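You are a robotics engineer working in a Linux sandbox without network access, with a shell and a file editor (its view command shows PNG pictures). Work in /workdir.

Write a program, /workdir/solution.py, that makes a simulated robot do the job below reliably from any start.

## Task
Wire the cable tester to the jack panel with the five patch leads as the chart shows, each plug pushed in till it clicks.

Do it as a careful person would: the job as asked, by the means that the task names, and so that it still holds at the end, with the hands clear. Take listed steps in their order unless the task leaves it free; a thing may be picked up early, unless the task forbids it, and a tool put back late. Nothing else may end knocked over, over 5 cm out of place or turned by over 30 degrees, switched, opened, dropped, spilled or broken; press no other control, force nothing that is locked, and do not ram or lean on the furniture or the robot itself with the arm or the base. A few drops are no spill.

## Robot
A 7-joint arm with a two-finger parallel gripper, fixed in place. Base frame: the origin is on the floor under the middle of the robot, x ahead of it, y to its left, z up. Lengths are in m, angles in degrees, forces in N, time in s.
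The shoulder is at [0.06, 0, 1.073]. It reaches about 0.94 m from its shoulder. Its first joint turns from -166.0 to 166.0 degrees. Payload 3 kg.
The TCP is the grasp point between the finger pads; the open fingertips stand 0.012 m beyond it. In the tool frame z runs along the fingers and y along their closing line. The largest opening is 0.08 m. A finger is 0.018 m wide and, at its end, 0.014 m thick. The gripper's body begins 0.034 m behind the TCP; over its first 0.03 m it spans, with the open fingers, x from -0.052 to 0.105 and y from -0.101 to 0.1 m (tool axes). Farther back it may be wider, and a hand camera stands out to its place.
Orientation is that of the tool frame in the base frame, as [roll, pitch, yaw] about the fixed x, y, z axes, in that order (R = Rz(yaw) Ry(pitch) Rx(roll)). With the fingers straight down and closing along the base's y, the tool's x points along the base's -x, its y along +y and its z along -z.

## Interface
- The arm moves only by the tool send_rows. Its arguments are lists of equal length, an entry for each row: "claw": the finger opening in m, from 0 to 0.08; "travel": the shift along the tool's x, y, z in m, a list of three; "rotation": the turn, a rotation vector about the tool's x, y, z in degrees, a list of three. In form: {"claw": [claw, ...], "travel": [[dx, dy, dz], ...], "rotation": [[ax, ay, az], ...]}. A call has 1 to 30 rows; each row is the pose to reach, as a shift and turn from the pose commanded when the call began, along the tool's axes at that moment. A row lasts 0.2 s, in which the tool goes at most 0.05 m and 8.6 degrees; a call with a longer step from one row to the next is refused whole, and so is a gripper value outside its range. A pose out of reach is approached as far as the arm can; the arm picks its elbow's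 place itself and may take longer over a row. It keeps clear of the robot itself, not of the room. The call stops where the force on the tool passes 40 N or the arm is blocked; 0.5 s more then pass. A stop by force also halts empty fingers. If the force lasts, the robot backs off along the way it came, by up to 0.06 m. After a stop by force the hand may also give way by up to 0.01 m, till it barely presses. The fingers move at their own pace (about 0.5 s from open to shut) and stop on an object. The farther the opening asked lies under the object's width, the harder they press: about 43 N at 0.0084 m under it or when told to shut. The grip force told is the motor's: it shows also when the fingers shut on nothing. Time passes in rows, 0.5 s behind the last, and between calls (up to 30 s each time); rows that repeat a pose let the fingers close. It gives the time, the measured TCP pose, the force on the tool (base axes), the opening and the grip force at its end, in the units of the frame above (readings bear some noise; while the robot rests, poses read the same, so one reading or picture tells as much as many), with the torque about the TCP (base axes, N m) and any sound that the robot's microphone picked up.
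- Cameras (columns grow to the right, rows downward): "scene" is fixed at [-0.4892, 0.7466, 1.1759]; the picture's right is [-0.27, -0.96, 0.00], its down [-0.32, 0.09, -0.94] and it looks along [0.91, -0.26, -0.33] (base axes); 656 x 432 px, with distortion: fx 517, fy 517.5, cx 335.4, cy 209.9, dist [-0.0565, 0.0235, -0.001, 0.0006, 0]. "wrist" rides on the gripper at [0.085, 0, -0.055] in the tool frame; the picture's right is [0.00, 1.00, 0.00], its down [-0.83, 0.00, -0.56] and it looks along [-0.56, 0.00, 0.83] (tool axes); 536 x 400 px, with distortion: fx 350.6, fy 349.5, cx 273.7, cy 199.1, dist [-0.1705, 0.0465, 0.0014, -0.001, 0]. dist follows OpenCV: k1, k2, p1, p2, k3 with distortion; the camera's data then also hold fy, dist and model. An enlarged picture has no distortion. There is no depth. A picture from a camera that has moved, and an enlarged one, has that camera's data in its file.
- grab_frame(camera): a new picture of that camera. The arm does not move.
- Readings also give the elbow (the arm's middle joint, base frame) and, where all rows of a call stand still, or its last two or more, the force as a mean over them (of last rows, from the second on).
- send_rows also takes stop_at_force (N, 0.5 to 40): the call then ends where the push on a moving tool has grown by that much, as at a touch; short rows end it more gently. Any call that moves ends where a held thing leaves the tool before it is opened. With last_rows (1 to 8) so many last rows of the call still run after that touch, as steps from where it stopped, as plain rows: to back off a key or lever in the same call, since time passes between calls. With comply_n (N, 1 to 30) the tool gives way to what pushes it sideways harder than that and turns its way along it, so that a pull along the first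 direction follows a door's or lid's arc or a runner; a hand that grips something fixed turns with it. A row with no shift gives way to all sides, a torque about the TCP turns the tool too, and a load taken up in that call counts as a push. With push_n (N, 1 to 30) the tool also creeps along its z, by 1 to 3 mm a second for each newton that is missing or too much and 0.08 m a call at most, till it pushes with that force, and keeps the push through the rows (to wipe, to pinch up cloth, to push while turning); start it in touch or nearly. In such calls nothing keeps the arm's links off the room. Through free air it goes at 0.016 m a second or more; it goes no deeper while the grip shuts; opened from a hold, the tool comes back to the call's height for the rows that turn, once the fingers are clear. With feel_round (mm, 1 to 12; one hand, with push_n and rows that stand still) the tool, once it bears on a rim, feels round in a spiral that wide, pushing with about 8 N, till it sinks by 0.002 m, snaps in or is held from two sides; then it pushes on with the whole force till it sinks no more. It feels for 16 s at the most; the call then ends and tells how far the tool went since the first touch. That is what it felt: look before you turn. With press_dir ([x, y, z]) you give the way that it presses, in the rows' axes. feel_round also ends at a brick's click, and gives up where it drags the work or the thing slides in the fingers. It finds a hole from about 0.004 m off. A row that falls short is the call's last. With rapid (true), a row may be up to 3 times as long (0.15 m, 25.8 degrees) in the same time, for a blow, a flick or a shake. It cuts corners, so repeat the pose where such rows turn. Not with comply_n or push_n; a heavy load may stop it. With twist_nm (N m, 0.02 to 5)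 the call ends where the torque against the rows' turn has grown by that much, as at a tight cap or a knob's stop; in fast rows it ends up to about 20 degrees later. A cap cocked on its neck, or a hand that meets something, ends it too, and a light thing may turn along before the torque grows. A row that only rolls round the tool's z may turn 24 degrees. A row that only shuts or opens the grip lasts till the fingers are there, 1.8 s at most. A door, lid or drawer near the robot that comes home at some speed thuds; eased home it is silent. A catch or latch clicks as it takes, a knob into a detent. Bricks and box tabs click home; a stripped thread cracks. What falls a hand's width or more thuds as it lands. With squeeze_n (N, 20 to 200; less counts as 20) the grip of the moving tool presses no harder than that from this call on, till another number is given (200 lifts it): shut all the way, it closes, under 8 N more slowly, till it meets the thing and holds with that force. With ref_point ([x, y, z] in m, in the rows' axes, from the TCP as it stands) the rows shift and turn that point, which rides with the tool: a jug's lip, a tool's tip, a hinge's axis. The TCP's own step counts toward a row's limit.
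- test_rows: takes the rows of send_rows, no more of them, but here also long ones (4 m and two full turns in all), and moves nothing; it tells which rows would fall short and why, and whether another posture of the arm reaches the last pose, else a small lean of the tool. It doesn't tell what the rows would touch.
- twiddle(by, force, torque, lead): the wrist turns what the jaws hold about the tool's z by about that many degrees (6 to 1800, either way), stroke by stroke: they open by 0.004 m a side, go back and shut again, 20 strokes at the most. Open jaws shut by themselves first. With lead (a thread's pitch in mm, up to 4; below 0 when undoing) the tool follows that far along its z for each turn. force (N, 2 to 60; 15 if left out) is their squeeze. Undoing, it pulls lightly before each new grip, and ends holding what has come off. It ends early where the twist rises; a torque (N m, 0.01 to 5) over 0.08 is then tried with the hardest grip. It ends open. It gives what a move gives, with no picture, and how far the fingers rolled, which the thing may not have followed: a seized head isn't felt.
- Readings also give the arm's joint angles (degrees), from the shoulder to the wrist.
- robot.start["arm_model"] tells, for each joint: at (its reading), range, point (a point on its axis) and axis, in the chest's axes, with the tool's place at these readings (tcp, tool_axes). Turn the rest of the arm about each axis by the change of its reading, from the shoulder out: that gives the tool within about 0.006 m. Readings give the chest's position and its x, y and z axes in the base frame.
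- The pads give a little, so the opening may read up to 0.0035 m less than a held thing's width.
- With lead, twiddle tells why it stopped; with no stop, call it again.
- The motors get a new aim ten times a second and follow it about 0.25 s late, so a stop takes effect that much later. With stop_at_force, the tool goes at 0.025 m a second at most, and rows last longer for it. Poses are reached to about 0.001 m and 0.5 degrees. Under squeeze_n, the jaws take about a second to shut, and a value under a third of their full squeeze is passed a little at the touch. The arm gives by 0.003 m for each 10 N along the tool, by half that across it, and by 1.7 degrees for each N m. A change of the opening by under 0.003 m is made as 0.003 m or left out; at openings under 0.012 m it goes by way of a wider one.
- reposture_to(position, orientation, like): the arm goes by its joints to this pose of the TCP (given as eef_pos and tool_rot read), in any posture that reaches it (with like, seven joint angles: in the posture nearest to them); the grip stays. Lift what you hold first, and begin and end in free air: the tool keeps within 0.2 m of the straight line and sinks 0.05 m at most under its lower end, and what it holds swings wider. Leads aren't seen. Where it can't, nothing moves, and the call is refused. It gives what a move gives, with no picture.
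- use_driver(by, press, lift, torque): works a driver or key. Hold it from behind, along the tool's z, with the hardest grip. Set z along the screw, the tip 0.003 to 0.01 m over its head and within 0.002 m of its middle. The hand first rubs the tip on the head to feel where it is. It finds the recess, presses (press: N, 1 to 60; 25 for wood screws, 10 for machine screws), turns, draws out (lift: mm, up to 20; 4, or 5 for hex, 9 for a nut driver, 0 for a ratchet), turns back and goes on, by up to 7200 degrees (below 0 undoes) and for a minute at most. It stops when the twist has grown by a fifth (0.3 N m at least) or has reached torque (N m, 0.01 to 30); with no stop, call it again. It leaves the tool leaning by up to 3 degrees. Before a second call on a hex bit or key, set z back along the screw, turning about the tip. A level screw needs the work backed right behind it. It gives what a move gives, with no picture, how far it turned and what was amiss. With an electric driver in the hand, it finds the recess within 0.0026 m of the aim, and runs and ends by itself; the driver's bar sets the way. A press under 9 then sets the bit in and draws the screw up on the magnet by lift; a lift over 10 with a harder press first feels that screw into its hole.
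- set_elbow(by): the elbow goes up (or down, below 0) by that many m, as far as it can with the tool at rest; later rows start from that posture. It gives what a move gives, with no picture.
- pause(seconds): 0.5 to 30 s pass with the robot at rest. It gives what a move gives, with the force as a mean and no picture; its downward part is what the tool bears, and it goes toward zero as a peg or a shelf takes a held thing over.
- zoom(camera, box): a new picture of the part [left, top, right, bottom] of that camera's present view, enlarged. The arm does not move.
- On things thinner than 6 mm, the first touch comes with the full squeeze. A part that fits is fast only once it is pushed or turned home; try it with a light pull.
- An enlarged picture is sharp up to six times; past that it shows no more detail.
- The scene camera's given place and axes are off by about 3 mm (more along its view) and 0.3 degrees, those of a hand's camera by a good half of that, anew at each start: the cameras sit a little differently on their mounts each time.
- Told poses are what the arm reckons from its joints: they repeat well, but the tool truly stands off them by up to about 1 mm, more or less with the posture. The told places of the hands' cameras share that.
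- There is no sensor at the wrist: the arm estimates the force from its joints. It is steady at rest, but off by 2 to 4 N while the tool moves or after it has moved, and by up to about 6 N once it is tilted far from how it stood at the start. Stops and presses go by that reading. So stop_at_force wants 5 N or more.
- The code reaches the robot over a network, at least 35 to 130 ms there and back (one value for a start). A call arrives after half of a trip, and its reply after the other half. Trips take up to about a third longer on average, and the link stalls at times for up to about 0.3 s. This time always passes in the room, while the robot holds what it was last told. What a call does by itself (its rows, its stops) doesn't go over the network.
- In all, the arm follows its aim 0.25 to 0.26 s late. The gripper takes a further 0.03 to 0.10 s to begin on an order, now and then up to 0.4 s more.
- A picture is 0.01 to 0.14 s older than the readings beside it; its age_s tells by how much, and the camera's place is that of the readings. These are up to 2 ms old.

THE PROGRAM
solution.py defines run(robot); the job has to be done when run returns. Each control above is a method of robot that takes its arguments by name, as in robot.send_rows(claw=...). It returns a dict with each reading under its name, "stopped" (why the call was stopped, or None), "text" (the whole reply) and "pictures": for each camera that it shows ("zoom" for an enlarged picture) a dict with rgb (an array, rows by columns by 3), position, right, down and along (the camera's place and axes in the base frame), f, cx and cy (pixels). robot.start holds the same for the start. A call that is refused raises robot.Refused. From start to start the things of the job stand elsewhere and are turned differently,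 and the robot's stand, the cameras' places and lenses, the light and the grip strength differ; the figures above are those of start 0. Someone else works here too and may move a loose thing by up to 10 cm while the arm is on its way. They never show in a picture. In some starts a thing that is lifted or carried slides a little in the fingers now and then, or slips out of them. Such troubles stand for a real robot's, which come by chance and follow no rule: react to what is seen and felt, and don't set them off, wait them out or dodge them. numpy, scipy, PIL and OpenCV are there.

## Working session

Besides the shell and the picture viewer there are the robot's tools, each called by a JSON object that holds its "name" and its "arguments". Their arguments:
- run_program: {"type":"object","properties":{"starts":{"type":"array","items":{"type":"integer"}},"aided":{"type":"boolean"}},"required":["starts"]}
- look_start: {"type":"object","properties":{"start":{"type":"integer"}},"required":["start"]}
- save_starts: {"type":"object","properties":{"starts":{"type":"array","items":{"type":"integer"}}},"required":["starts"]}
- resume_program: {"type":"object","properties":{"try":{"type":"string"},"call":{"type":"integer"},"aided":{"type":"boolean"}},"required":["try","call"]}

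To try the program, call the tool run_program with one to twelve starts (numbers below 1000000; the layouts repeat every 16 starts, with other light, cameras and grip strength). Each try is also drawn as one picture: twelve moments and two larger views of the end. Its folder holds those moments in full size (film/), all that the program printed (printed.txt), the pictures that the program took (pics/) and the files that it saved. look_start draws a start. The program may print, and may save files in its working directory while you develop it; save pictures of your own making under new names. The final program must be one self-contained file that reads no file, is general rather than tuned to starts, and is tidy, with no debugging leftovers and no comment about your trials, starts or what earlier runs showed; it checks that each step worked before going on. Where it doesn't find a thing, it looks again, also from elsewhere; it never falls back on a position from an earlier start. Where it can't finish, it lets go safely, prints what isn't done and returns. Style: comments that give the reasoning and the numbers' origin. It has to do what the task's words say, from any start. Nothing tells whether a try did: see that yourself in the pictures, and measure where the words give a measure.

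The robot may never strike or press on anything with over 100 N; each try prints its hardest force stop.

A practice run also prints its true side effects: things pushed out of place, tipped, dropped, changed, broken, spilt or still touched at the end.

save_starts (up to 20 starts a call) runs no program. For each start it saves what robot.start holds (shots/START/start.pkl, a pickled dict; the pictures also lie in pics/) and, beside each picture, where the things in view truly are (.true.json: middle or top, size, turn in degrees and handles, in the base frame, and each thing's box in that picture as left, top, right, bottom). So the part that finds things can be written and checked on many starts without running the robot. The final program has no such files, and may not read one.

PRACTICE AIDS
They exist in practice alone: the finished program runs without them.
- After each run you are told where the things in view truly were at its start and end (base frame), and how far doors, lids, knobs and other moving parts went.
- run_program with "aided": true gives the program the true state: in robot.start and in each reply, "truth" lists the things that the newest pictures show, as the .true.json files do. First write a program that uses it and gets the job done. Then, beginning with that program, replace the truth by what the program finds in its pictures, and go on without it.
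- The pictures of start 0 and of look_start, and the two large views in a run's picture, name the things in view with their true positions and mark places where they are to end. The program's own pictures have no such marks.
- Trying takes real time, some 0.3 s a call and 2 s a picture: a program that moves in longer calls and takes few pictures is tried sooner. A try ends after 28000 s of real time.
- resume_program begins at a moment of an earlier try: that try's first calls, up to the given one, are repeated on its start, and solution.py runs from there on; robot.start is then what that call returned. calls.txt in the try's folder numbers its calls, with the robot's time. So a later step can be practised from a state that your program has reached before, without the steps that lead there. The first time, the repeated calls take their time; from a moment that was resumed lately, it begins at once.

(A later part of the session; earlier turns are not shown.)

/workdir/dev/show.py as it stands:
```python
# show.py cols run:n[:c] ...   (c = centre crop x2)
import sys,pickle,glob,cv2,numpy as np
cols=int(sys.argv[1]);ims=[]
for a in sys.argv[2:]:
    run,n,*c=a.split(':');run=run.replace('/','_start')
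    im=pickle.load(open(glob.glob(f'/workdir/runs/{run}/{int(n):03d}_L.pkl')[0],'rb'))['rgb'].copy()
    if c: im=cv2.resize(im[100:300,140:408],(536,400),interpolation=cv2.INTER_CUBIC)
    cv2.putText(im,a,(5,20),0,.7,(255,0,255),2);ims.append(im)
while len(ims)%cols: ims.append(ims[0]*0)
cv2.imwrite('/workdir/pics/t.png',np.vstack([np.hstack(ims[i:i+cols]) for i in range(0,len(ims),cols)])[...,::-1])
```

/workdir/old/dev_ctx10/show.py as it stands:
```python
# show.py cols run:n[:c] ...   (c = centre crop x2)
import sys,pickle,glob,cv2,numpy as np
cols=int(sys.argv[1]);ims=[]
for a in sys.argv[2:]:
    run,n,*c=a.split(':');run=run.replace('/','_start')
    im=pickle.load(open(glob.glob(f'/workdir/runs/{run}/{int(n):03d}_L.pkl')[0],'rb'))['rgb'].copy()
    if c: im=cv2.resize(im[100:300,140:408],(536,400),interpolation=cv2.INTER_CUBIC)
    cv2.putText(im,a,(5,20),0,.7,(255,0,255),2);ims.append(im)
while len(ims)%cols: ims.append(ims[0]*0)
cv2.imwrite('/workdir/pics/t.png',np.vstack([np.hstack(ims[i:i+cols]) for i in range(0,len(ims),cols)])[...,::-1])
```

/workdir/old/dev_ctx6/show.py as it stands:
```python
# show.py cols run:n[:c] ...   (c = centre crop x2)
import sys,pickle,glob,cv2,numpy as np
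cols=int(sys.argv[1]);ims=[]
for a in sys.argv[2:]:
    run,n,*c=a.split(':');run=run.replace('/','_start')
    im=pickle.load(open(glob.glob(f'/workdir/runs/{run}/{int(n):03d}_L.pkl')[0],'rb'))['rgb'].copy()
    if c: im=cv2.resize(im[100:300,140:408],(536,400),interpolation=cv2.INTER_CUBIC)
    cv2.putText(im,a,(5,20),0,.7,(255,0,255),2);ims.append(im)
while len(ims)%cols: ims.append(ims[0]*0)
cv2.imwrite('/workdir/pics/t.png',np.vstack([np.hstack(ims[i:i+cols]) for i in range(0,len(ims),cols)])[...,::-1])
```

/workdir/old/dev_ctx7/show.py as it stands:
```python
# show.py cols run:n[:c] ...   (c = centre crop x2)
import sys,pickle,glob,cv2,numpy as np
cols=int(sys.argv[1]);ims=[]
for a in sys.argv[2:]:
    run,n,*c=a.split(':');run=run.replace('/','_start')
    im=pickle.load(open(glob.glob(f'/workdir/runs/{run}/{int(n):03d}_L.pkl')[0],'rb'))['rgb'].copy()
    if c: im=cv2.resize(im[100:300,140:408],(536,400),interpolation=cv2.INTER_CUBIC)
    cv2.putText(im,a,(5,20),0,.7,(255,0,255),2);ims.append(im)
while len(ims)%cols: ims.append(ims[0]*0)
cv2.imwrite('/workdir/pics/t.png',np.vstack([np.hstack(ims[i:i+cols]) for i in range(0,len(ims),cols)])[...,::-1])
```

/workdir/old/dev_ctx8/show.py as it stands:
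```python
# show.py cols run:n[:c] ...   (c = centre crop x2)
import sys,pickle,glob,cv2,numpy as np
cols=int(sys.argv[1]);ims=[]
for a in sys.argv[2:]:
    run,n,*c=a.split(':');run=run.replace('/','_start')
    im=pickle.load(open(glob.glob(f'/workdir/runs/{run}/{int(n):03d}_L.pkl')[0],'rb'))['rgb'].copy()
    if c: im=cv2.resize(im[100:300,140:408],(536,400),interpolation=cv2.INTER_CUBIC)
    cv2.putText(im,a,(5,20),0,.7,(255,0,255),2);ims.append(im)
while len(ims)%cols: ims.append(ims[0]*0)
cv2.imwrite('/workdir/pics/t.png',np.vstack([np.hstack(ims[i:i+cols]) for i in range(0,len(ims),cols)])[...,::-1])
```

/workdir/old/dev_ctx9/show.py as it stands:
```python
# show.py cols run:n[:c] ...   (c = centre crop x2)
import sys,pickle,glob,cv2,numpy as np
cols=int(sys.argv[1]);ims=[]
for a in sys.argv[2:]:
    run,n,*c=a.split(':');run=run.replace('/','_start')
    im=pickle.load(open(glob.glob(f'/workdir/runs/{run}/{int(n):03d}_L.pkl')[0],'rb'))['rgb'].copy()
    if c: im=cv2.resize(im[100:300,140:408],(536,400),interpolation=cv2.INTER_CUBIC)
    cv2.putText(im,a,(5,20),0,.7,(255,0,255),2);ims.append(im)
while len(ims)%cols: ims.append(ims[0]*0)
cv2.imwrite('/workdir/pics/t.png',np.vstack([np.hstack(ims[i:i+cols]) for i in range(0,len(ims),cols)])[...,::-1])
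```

```bash
cd /workdir && cat runs/055_start44/log.txt | cut -c1-260; python dev/show.py 3 055/44:2 055/44:3 055/44:4
```

```text
[248s #0 c0] shoulder [-487, 17, 289]
[259s #1 c4] => hang 0.0138 [-247, 308, 315] y45 tNone None [-177, 361, 455] y0 t67 [1.223, 1.255] [-227, 319, 92] y-1 t31 [0.85, 0.902] [90,-18,3,111,1,86,48]
[267s #2 c6] => in 0.0138 [-198, 318, -143] y45 tNone None [-78, 361, -24] y0 t92 [0.753, 0.767] [-164, 310, -350] y-45 t35 [0.409, 0.459] [-199, 317, -143] y45 tNone None [121,36,-38,135,-48,-4,96]
[271s #3 c8] => open 0.0238 [-221, 318, -243] y45 tNone None [-181, 348, -25] y105 t132 [0.736, 0.782] [123,39,-39,134,-48,-6,98]
[272s #4 c10] => shut 0.0 [-182, 347, -24] y107 t133 [0.736, 0.783] [123,39,-39,134,-48,-6,98]
[274s #5 c11] => open 0.024 [-182, 347, -24] y107 t133 [0.736, 0.783] [123,39,-39,134,-48,-6,98]
[276s #6 c13] => shut 0.0 [-182, 347, -24] y107 t133 [0.736, 0.783] [123,39,-39,134,-48,-6,98]
```

View /workdir/pics/t.png

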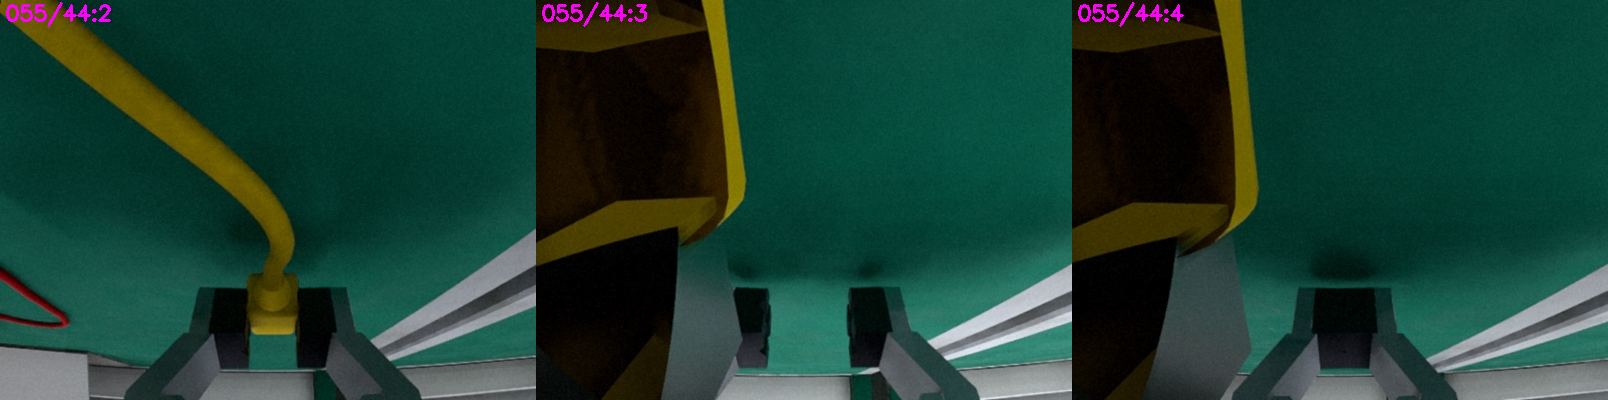

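```bash
cd /workdir && cat mk.sh && wc -l dev/p*.py && cat dev/p8_job.py
```

```text
#!/bin/sh
# ./mk.sh [extra dev files...] : solution.py = p1..p8 + extras
cd /workdir; cat dev/p[1-9]_*.py > dev/lib.py; cat dev/lib.py > solution.py
for f in "$@"; do cat dev/$f.py >> solution.py; done
python -m py_compile solution.py
  199 dev/p1_geom.py
  237 dev/p2_arm.py
  104 dev/p3_boxes.py
   79 dev/p4_plan.py
  223 dev/p5_see.py
  105 dev/p6_chart.py
  344 dev/p7_choose.py
  501 dev/p8_job.py
 1792 total


# ----------------------------------------------------------------- the job

BETWEEN_PLUGS = 0.024  # an opening with which the fingers fit between plugs in their jacks
PUSH_FORCE = 30   # N, the most that the arm keeps up by itself
# (pitch in degrees, spiral in mm) for each push. A plug that lay on a cord is
# held nose up or down and jams; each push straightens it by some 4 degrees.
PUSHES = ((0, 4), (0, 7), (4, 6), (-5, 6), (9, 6), (-11, 7))
PATIENCE = 4      # rounds for a lead's free end before the lead is laid anew
ROUNDS = 70       # ten plugs, and ample to spare for shifting and second tries


class NothingToTake(Trouble):
    """The pictures show no way to go on."""


class Job:
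    def __init__(self, robot):
        self.robot, self.arm = robot, Arm(robot)
        self.bench = None
        self.calibrated = False
        self.held = None  # the pinch in which a plug is held
        # What has been tried, so as to try otherwise: for each lead its layings,
        # and the rounds spent on its free end since the last of them.
        self.laid = collections.defaultdict(list)
        self.spent = collections.Counter()
        self.shifted = None  # the lead that has just been moved to where it can be taken

    # Finding the boxes and the chart.

    def look_from(self, pose):
        self.arm.claw = OPEN  # keeps the fingers at the picture's sides
        self.arm.travel(pose.pulled_in(0.33, 0.72))
        self.arm.unwind()
        self.calibrated = self.calibrated or self.arm.calibrate()
        return self.arm.look()

    def tester_views(self):
        """Pictures toward the tester: where the fixed camera shows it, else all round."""
        def glimpses():
            yield tester_glimpse(View(self.robot.start["pictures"]["scene"]))
            for bearing in (0, 45, 90, -45, -90):
                ground = SHOULDER * (1, 1, 0) + 0.55 * level(bearing) + BENCH_Z * UP
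                yield tester_glimpse(self.look_from(camera_pose(ground, bearing, 0.5)))

        for place in glimpses():
            for aside in (0, -20, 20) if place is not None else ():
                yield self.look_from(camera_pose(place, bearing_of(place) + aside, 0.38))

    def find_tester(self):
        tester = Box("tester", 5, 0.101, 0.10, 0.062)
        for view in self.tester_views():
            place = tester_glimpse(view)
            if place is not None and place_tester(tester, view, place) > 0.5:
                tester.search(view, grid(span(0.01, 0.002), span(0.012, 0.0015), [0.0]), span(5, 1), 1.0)
                if np.median(tester.fit(view)) > 0.4:
                    return tester
        raise Trouble("the tester was not found")

    def find_panel(self, tester):
        """The panel stands in line with the tester, on its right."""
        panel = Box("panel", 6, 0.113, 0.05, 0.049)
        for y, distance in ((-0.2, 0.36), (-0.3, 0.36), (-0.25, 0.42)):
            view = self.look_from(camera_pose(tester.point(y=y), tester.heading, distance))
            panel.origin, panel.heading = tester.point(y=-0.3), tester.heading
            panel.search(view, grid(span(0.03, 0.002), span(0.09, 0.0015), [0.0]), span(6, 2), 1.0)
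            # One jack astray, five bezels would still fit; so the worst one decides.
            if panel.fit(view).min() > 0.3:
                return panel
        raise Trouble("the jack panel was not found")

    def find_chart(self, tester):
        """The chart stands behind the boxes."""
        for y, height in itertools.product((-0.12, -0.04, -0.2), (0.11, 0.14)):
            chart = read_chart(self.look_from(
                camera_pose(tester.point(0.28, y, height), tester.heading, 0.42, 22)))
            if chart:
                return chart
        raise Trouble("the chart could not be read")

    def measure(self, box):
        """Fit the jacks from close by, as a plug has only a millimetre or two of play."""
        for aside in (0.0, 0.02, -0.02):
            pose = Pose(box.point(-0.085, aside, 0.085), box.heading, 15).unwound()
            self.arm.travel(pose.at_height(0.97))
            self.arm.move(pose)
            met = box.fit(self.arm.look())
            self.arm.move(pose.at_height(0.97))
            if np.median(met) > 0.7:
                return
        raise Trouble(f"the jacks of the {box.name} could not be made out")

    def get_bearings(self):
        tester = self.find_tester()
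        panel = self.find_panel(tester)
        chart = self.find_chart(tester)
        for box in (tester, panel):
            self.measure(box)
        self.bench = Bench(tester, panel, chart)

    # Looking for the leads.

    def sight_from(self, pose):
        view = self.look_from(pose)
        return self.bench.sight(view, self.arm.pose, self.arm.width)

    def overview(self, *places):
        """Sights of these places (x, y in the tester's axes), the nearest end first."""
        targets = sorted((self.bench.tester.point(x, y, -JACK_HEIGHT) for x, y in places), key=bearing_of)
        if bearing_of(self.arm.pose.position) > bearing_of(np.mean(targets, 0)):
            targets.reverse()
        return [self.sight_from(camera_pose(t, bearing_of(t), 0.42, -5)) for t in targets]

    def check_jacks(self, sights):
        """Strike off any plug that has been pulled out again; in doubt, a close look decides."""
        bench = self.bench
        for end in list(bench.seated):
            if not any(bench.shown_in(*end, sight, 0.15) for sight in sights):
                close = self.sight_from(camera_pose(bench.seat(*end), end[1].heading, 0.26, -8))
                if not bench.shown_in(*end, close, 0.4):
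                    del bench.seated[end]

    def survey(self):
        """Look over the whole bench; from further places too while a plug is missing."""
        bench = self.bench
        sights = self.overview((-0.05, 0.3), (-0.05, -0.11), (-0.05, -0.5))
        self.check_jacks(sights)
        bench.take_in(sights)
        for places in (((-0.12, -0.3), (-0.12, 0.1)), ((0.1, 0.3), (0.1, -0.56))):
            if len(bench.plugs) + len(bench.seated) < 2 * len(NAMES):
                bench.take_in(bench.sights + self.overview(*places))

    def look_closely(self, plug, heading):
        """The plug as it lies now, seen from just above; None if it is not there."""
        arm, bench = self.arm, self.bench
        outward = bearing_of(plug.middle)
        poses = [camera_pose(plug.middle, h, distance, tilt) for h, distance, tilt in
                 ((heading, 0.22, -8), (outward, 0.24, -5), (outward, 0.27, 12))]
        pose = next((p for p in poses if bench.hand_fits(p, OPEN, 0.015)), None)
        if pose is None:
            return plug
        arm.travel(pose.at_height(max(pose.position[2], TRAVEL_Z)))
        arm.unwind()
        arm.move(pose)
        sight = bench.sight(arm.look(), arm.pose, arm.width)
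        bench.plan = Plan(bench.tester, bench.sights + [sight])
        seen = sight.plug_near(plug.colour, plug.middle)
        if seen and np.linalg.norm(seen.middle - plug.middle) < 0.012:
            seen.colour = plug.colour
            return seen
        # Lying against its partner, a plug has no clear outline; but it is still there.
        body = plug.middle + grid(span(0.009, 0.003), span(0.003, 0.003), [0.0]) @ plug.axes.T
        return plug if alike(sight.labels_at(body), plug.colour).mean() > 0.9 else None

    # Handling a plug.

    def holds(self, widths):
        return widths[0] < self.arm.width < widths[1]

    def take(self, pinch):
        """Come down from above, gently at the last, and close the fingers."""
        arm, pose, name = self.arm, pinch.pose, NAMES[pinch.plug.colour]
        over = [pose.shifted(height * UP) for height in (0.08, 0.06, 0.045, 0.032, 0.022)]
        self.bench.failed.append(pose)  # till it has worked
        arm.claw = pinch.claw
        arm.rise(TRAVEL_Z)
        arm.travel(Pose(pose.position, pose.heading, pose.tilt).at_height(TRAVEL_Z).pulled_in(0.0, 0.75))
        arm.unwind()
        if not (arm.can_reach(over[0], over[-1], pose) and arm.move(*over)):
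            raise Trouble(f"the {name} plug is out of reach")
        arm.settle(over[-1], 0.001)
        arm.move(pose, step=0.0025, stop_at_force=7)
        if pose.roll and arm.pose.near(pose, 0.007, 2.0):
            # The lower finger stands on the bench and rises as it closes; the hand follows down.
            arm.set_claw(HELD_AT_ALL[1])
            arm.move(pose, step=0.0025, stop_at_force=7)
        if not arm.pose.near(pose, 0.003, 2.0):
            raise Trouble(f"the fingers did not get down beside the {name} plug")
        arm.set_claw(0.0)
        if not self.holds(HELD_CORD if pinch.on_cord else HELD_AT_ALL):
            raise Trouble(f"the fingers missed the {name} plug")
        self.bench.failed.pop()
        self.held = pinch

    def take_flat(self, pinch):
        """Take a plug by its sides; where it stands on an edge, with the hand rolled."""
        self.take(pinch)
        for roll in (ROLL, -ROLL):
            rolled = Pinch(pinch.plug, ROLLED_GRIP, pinch.skew, roll=roll)
            if not self.holds(HELD_FLAT) and self.bench.fits(rolled):
                self.let_go(rolled.claw)
                with contextlib.suppress(Trouble):  # the hand's low end may come down on a lead
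                    self.take(rolled)
        if self.held is None:
            self.let_go(self.arm.width + 0.012)
            self.take(pinch)

    def check_hold(self, least_width):
        if self.arm.width < least_width:
            name, self.held = NAMES[self.held.plug.colour], None
            raise Trouble(f"the {name} plug slipped out of the fingers")

    def carry(self, *way):
        """Falling short of a way point does no harm; losing the plug or meeting something does."""
        arm, width = self.arm, self.arm.width
        while way and not (arm.move(*way, step=0.025, turn=6.0) or arm.reply["stopped"]):
            missed = min(way, key=lambda pose: np.linalg.norm(pose.position - arm.pose.position))
            way = way[way.index(missed) + 1:]
        self.check_hold(width / 2)
        if arm.reply["stopped"]:
            raise Trouble(f"the arm was stopped: {arm.reply['stopped']}")

    def let_go(self, claw):
        """Open and draw back along the fingers, then rise."""
        arm = self.arm
        arm.set_claw(claw)
        self.held = None
        back = arm.pose.shifted(-0.03 * arm.axes[:, 2])
        arm.move(back, back.at_height(max(back.position[2], TRAVEL_Z)))
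        arm.rise(TRAVEL_Z)

    def set_down(self, pose):
        self.carry(pose.shifted(0.02 * UP))
        self.arm.move(pose.shifted(0.002 * UP), step=0.004, stop_at_force=6)
        self.let_go(self.arm.width + 0.012)

    def take_for_wiring(self, plug):
        """True with the plug in the fingers, False if it has only been moved to a better place."""
        bench, planned = self.bench, self.bench.approach(plug)[0].pose
        seen = self.look_closely(plug, planned.heading)
        pinch, shift = bench.approach(seen) if seen else (None, None)
        if pinch is None:
            bench.failed.append(planned)
            raise Trouble(f"the {NAMES[plug.colour]} plug "
                          + ("cannot be gripped where it lies" if seen else "is not where it was"))
        if shift is None:
            self.take_flat(pinch)
            return True
        self.take(pinch)
        up, over, down = pinch.shift_way(shift)
        self.carry(up, over)
        self.set_down(down)
        return False

    def lay(self, laying):
        """Lift the lead till it hangs free, which untwists it, and lay it down."""
        arm, bench = self.arm, self.bench
        self.laid[self.held.plug.colour].append(laying)
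        low = arm.pose.at_height(BENCH_Z + 0.07)
        upright = Pose(low.position, low.heading)
        self.carry(low, upright.at_height(BENCH_Z + 0.13),
                   upright.at_height(BENCH_Z + 0.21).pulled_in(0.34, 0.72),
                   upright.at_height(BENCH_Z + HANG_HEIGHT + 0.01).pulled_in(0.36, 0.58))
        hanging, *down = [bench.holding(*place) for place in laying.way()]
        self.carry(*round_the_base(arm.pose, hanging))
        arm.unwind()
        self.robot.pause(seconds=2)  # the swinging dies down
        self.carry(*down)

    def plug_in(self, box, side):
        """Push the held plug into its jack of this box till it clicks."""
        arm, bench, colour = self.arm, self.bench, self.held.plug.colour
        if not self.holds(HELD_FLAT):
            raise Trouble(f"the {NAMES[colour]} plug has turned in the fingers")
        ahead = level(box.heading)
        # 10 mm of air allow for a plug that has slid forward in the fingers.
        nose = bench.jack(colour, box) - 0.01 * ahead
        for pitch, spiral in PUSHES:
            middle = nose - NOSE_END * turned(box.heading, pitch)[:, 0]
            ready = self.held.grip.pose(middle, box.heading, pitch).unwound()
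            self.carry(ready.shifted(-0.004 * ahead), ready)
            arm.settle(ready)
            if not arm.pose.near(ready, 0.02, 10):
                raise Trouble(f"the arm fell short of the {box.name}")
            if not arm.pose.near(ready, 0.002, 1.5):
                continue  # near the base, the wrist cannot lean back at every pitch
            clicked = arm.push(ahead, PUSH_FORCE, spiral)
            if not clicked and (arm.pose.position - ready.position) @ ahead > 0.0295:
                # A plug is home after 23 mm. This one is held so near its nose that
                # the fingers have met the box; the jack holds it while they go back.
                arm.set_claw(BETWEEN_PLUGS)
                arm.move(arm.pose.shifted(-0.007 * ahead))
                arm.set_claw(0.0)
                self.check_hold(HELD_AT_ALL[0])
                clicked = arm.push(ahead, PUSH_FORCE, 1)
            if clicked:
                bench.seated[colour, box] = side
                self.let_go(BETWEEN_PLUGS)
                return
            self.carry(arm.pose.shifted(((ready.position - arm.pose.position) @ ahead - 0.004) * ahead))
        raise Trouble(f"the {NAMES[colour]} plug did not click into the {box.name}")

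    def grip_in_jack(self, colour, box):
        arm = self.arm
        pinch = Pinch(Plug(colour, self.bench.seat(colour, box), box.heading), WIRING_GRIP, 0)
        back = pinch.pose.shifted(-0.03 * pinch.pose.axes[:, 2])
        arm.claw = BETWEEN_PLUGS
        arm.travel(back.at_height(TRAVEL_Z))
        arm.unwind()
        if not (arm.move(back) and arm.move(pinch.pose, step=0.0025, stop_at_force=7)):
            raise Trouble(f"the fingers did not get down beside the {NAMES[colour]} plug")
        arm.set_claw(0.0)
        if not self.holds(HELD_AT_ALL):
            raise Trouble(f"the fingers missed the {NAMES[colour]} plug")
        return pinch

    def unplug(self, colour, box):
        """Take a plug out of its jack again."""
        arm = self.arm
        pinch, tugged = self.grip_in_jack(colour, box), arm.tugged
        arm.move(pinch.pose.shifted(-0.03 * level(box.heading)), step=0.004)
        arm.tugged = tugged  # this pop was meant
        self.held = pinch
        del self.bench.seated[colour, box]

    def press_home(self):
        """A tug may have drawn a plug out by less than the pictures show, so each is pushed again."""
        arm = self.arm
        arm.tugged = False
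        ends = list(self.bench.seated)
        for colour, box in ends:
            with contextlib.suppress(Trouble):  # one that cannot be gripped does not hold up the rest
                gripped = self.grip_in_jack(colour, box).pose
                clicked = arm.push(level(box.heading), PUSH_FORCE, 1)
                # On a plug that was far out, the fingers reach the box before it is home.
                if not (clicked or arm.pose.near(gripped, 0.004, 10)) and ends.count((colour, box)) < 3:
                    ends.append((colour, box))
            self.let_go(BETWEEN_PLUGS)

    # The order of the work.

    def cheapest(self, choices):
        """Of (cost, colour, laying, ...) the best; a laying that has been tried costs more."""
        def cost(choice):
            base, colour, laying = choice[:3]
            return base + sum(4 + (old.chord == laying.chord) for old in self.laid[colour]
                              if (old.box, old.side) == (laying.box, laying.side))

        return min(choices, key=cost, default=None)

    def park(self, sides):
        """Lay the held lead down beside the boxes. Let go before them, it would
        hang half over the bench's edge and might slide off."""
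        bench, colour = self.bench, self.held.plug.colour
        choice = self.cheapest((cost, colour, laying) for side in sides
                               for cost, laying in bench.parkings(colour, side))
        if choice:
            laying = choice[2]
            self.lay(laying)
            self.set_down(bench.holding(*laying.end, BODY[2], laying.heading))

    def begin_lead(self):
        choice = self.cheapest((cost - 12 * (plug.colour == self.shifted), plug.colour, laying, plug)
                               for cost, plug, laying in self.bench.openings())
        if choice is None:
            self.bench.failed.clear()  # with nothing else left, those are worth another try
            raise NothingToTake("no lead is in sight that could be taken")
        _, colour, laying, plug = choice
        again = colour == self.shifted
        self.spent[colour], self.shifted = 0, None
        if self.take_for_wiring(plug):
            self.first_end(colour, laying)
        elif not again:
            self.shifted = colour

    def first_end(self, colour, laying):
        if not self.holds(HELD_FLAT):
            self.park((-1, 1))
            raise Trouble(f"the {NAMES[colour]} plug lay on its side")
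        try:
            self.lay(laying)
            self.plug_in(laying.box, laying.side)
        except Trouble as trouble:
            if self.held and not isinstance(trouble, Caught):
                self.park([laying.side])
            raise

    def second_end(self, colour, box, side):
        arm, bench = self.arm, self.bench
        start, end = bench.tester.local(arm.pose.position)[1], bench.jack_y(colour, box)
        # High enough to pass over the plugs that are in already.
        self.carry(arm.pose.at_height(BENCH_Z + 0.12), bench.holding(-0.06, (start + end) / 2, 0.13, 0),
                   bench.holding(-0.05, end, 0.11, 0))
        self.plug_in(box, side)

    def finish_lead(self, colour):
        """Wire the free end; if it is not to be had, take the other out and lay the lead anew."""
        bench = self.bench
        first, = bench.ends_in(colour)
        side = bench.seated[colour, first]
        self.spent[colour] += 1
        free = next((plug for plug in bench.loose(colour) if bench.approach(plug)[0]), None)
        if free is None or self.spent[colour] > PATIENCE:
            # A lead with a twist in it may lie down better the other way.
            choice = self.cheapest((cost + 2 * (way != side), colour, laying) for way in (-1, 1)
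                                   for cost, laying in bench.layings(colour, way))
            if choice is None:
                raise NothingToTake(f"there is no room to lay the {NAMES[colour]} lead")
            self.spent[colour] = 0
            self.unplug(colour, first)
            self.first_end(colour, choice[2])
        elif self.take_for_wiring(free):
            if not self.holds(HELD_FLAT):
                self.spent[colour] = PATIENCE
                self.let_go(self.held.claw)
                raise Trouble(f"the {NAMES[colour]} plug lies on its side")
            self.second_end(colour, bench.panel if first is bench.tester else bench.tester, -side)

    def put_down(self):
        """Put what is held at the nearest free place before the boxes."""
        bench, pinch, here = self.bench, self.held, self.arm.pose
        colour = pinch.plug.colour
        heading, room = here.heading - pinch.grip.facing, bench.room(colour)
        spots = [Plug(colour, bench.on_mat(place), heading)
                 for place in grid([-0.08, -0.1, -0.12], np.arange(-0.6, 0.4, 0.02))]
        poses = {spot: Pose(pinch.grip.pose(spot.middle, heading).position, here.heading, pinch.pose.tilt)
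                 for spot in spots}
        spot = min(spots, key=lambda s: (not bench.hand_fits(poses[s], pinch.claw),
                                         not bench.free_place(s, room),
                                         np.linalg.norm(s.middle - here.position)))
        self.carry(here.at_height(max(here.position[2], BENCH_Z + 0.11)), poses[spot].shifted(0.1 * UP))
        self.set_down(poses[spot])

    def unhook(self):
        """A cord can catch on the ledge over a pad. It slips off when it pulls from the
        side, so the open hand goes gently both ways along the boxes, fingertips first."""
        arm, tester = self.arm, self.bench.tester

        def gently(pose):
            with contextlib.suppress(Caught):
                return arm.move(pose, step=0.025, stop_at_force=8)

        self.held = None
        arm.set_claw(arm.width + 0.012)
        for _ in range(3):
            low = Pose(tester.point(-0.1, tester.local(arm.pose.position)[1], 0.08), tester.heading).unwound()
            gently(arm.pose.at_height(low.position[2]))
            arm.claw = OPEN
            for side in (1, -1):
                rolled = Pose(low.position, low.heading, 0, 35 * side)
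                gently(rolled)
                gently(rolled.shifted(0.25 * side * tester.axes[:, 1]).pulled_in(0.33, 0.72))
            gently(low)
            # No cord that is in its jacks reaches this high.
            if gently(low.at_height(BENCH_Z + 0.36)):
                return

    def clear_hand(self, trouble):
        """After a trouble, get the hand empty and up in free air."""
        caught = isinstance(trouble, Caught)
        try:
            if self.held:
                self.put_down()
        except Trouble as further:
            caught |= isinstance(further, Caught)
        if not caught:
            with contextlib.suppress(Caught):
                return self.let_go(max(self.arm.claw, self.arm.width + 0.012))
        self.unhook()

    def missing(self):
        return [(colour, box) for colour in NAMES for box in self.bench.boxes
                if (colour, box) not in self.bench.seated]

    def wire_all(self):
        idle = 0
        for _ in range(ROUNDS):
            try:
                self.survey()
                begun = [colour for colour in NAMES if len(self.bench.ends_in(colour)) == 1]
                if begun:
                    self.finish_lead(begun[0])
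                elif self.missing():
                    self.begin_lead()
                elif self.arm.tugged:
                    self.press_home()
                else:
                    return
                idle = 0
            except (Trouble, self.robot.Refused) as trouble:
                idle = idle + 1 if isinstance(trouble, NothingToTake) else 0
                if idle == 3:
                    print(f"Giving up, as {trouble}.")
                    return
                print(f"Trying again, as {trouble}.")
                self.clear_hand(trouble)


def run(robot):
    job = Job(robot)
    try:
        job.get_bearings()
    except Trouble as trouble:
        print(f"Nothing is wired, as {trouble}.")
        return
    job.wire_all()
    for colour, box in job.missing():
        print(f"Not done: the {NAMES[colour]} lead is not in the {box.name}.")
    if not job.missing():
        print("All five leads are wired as the chart shows.")
```

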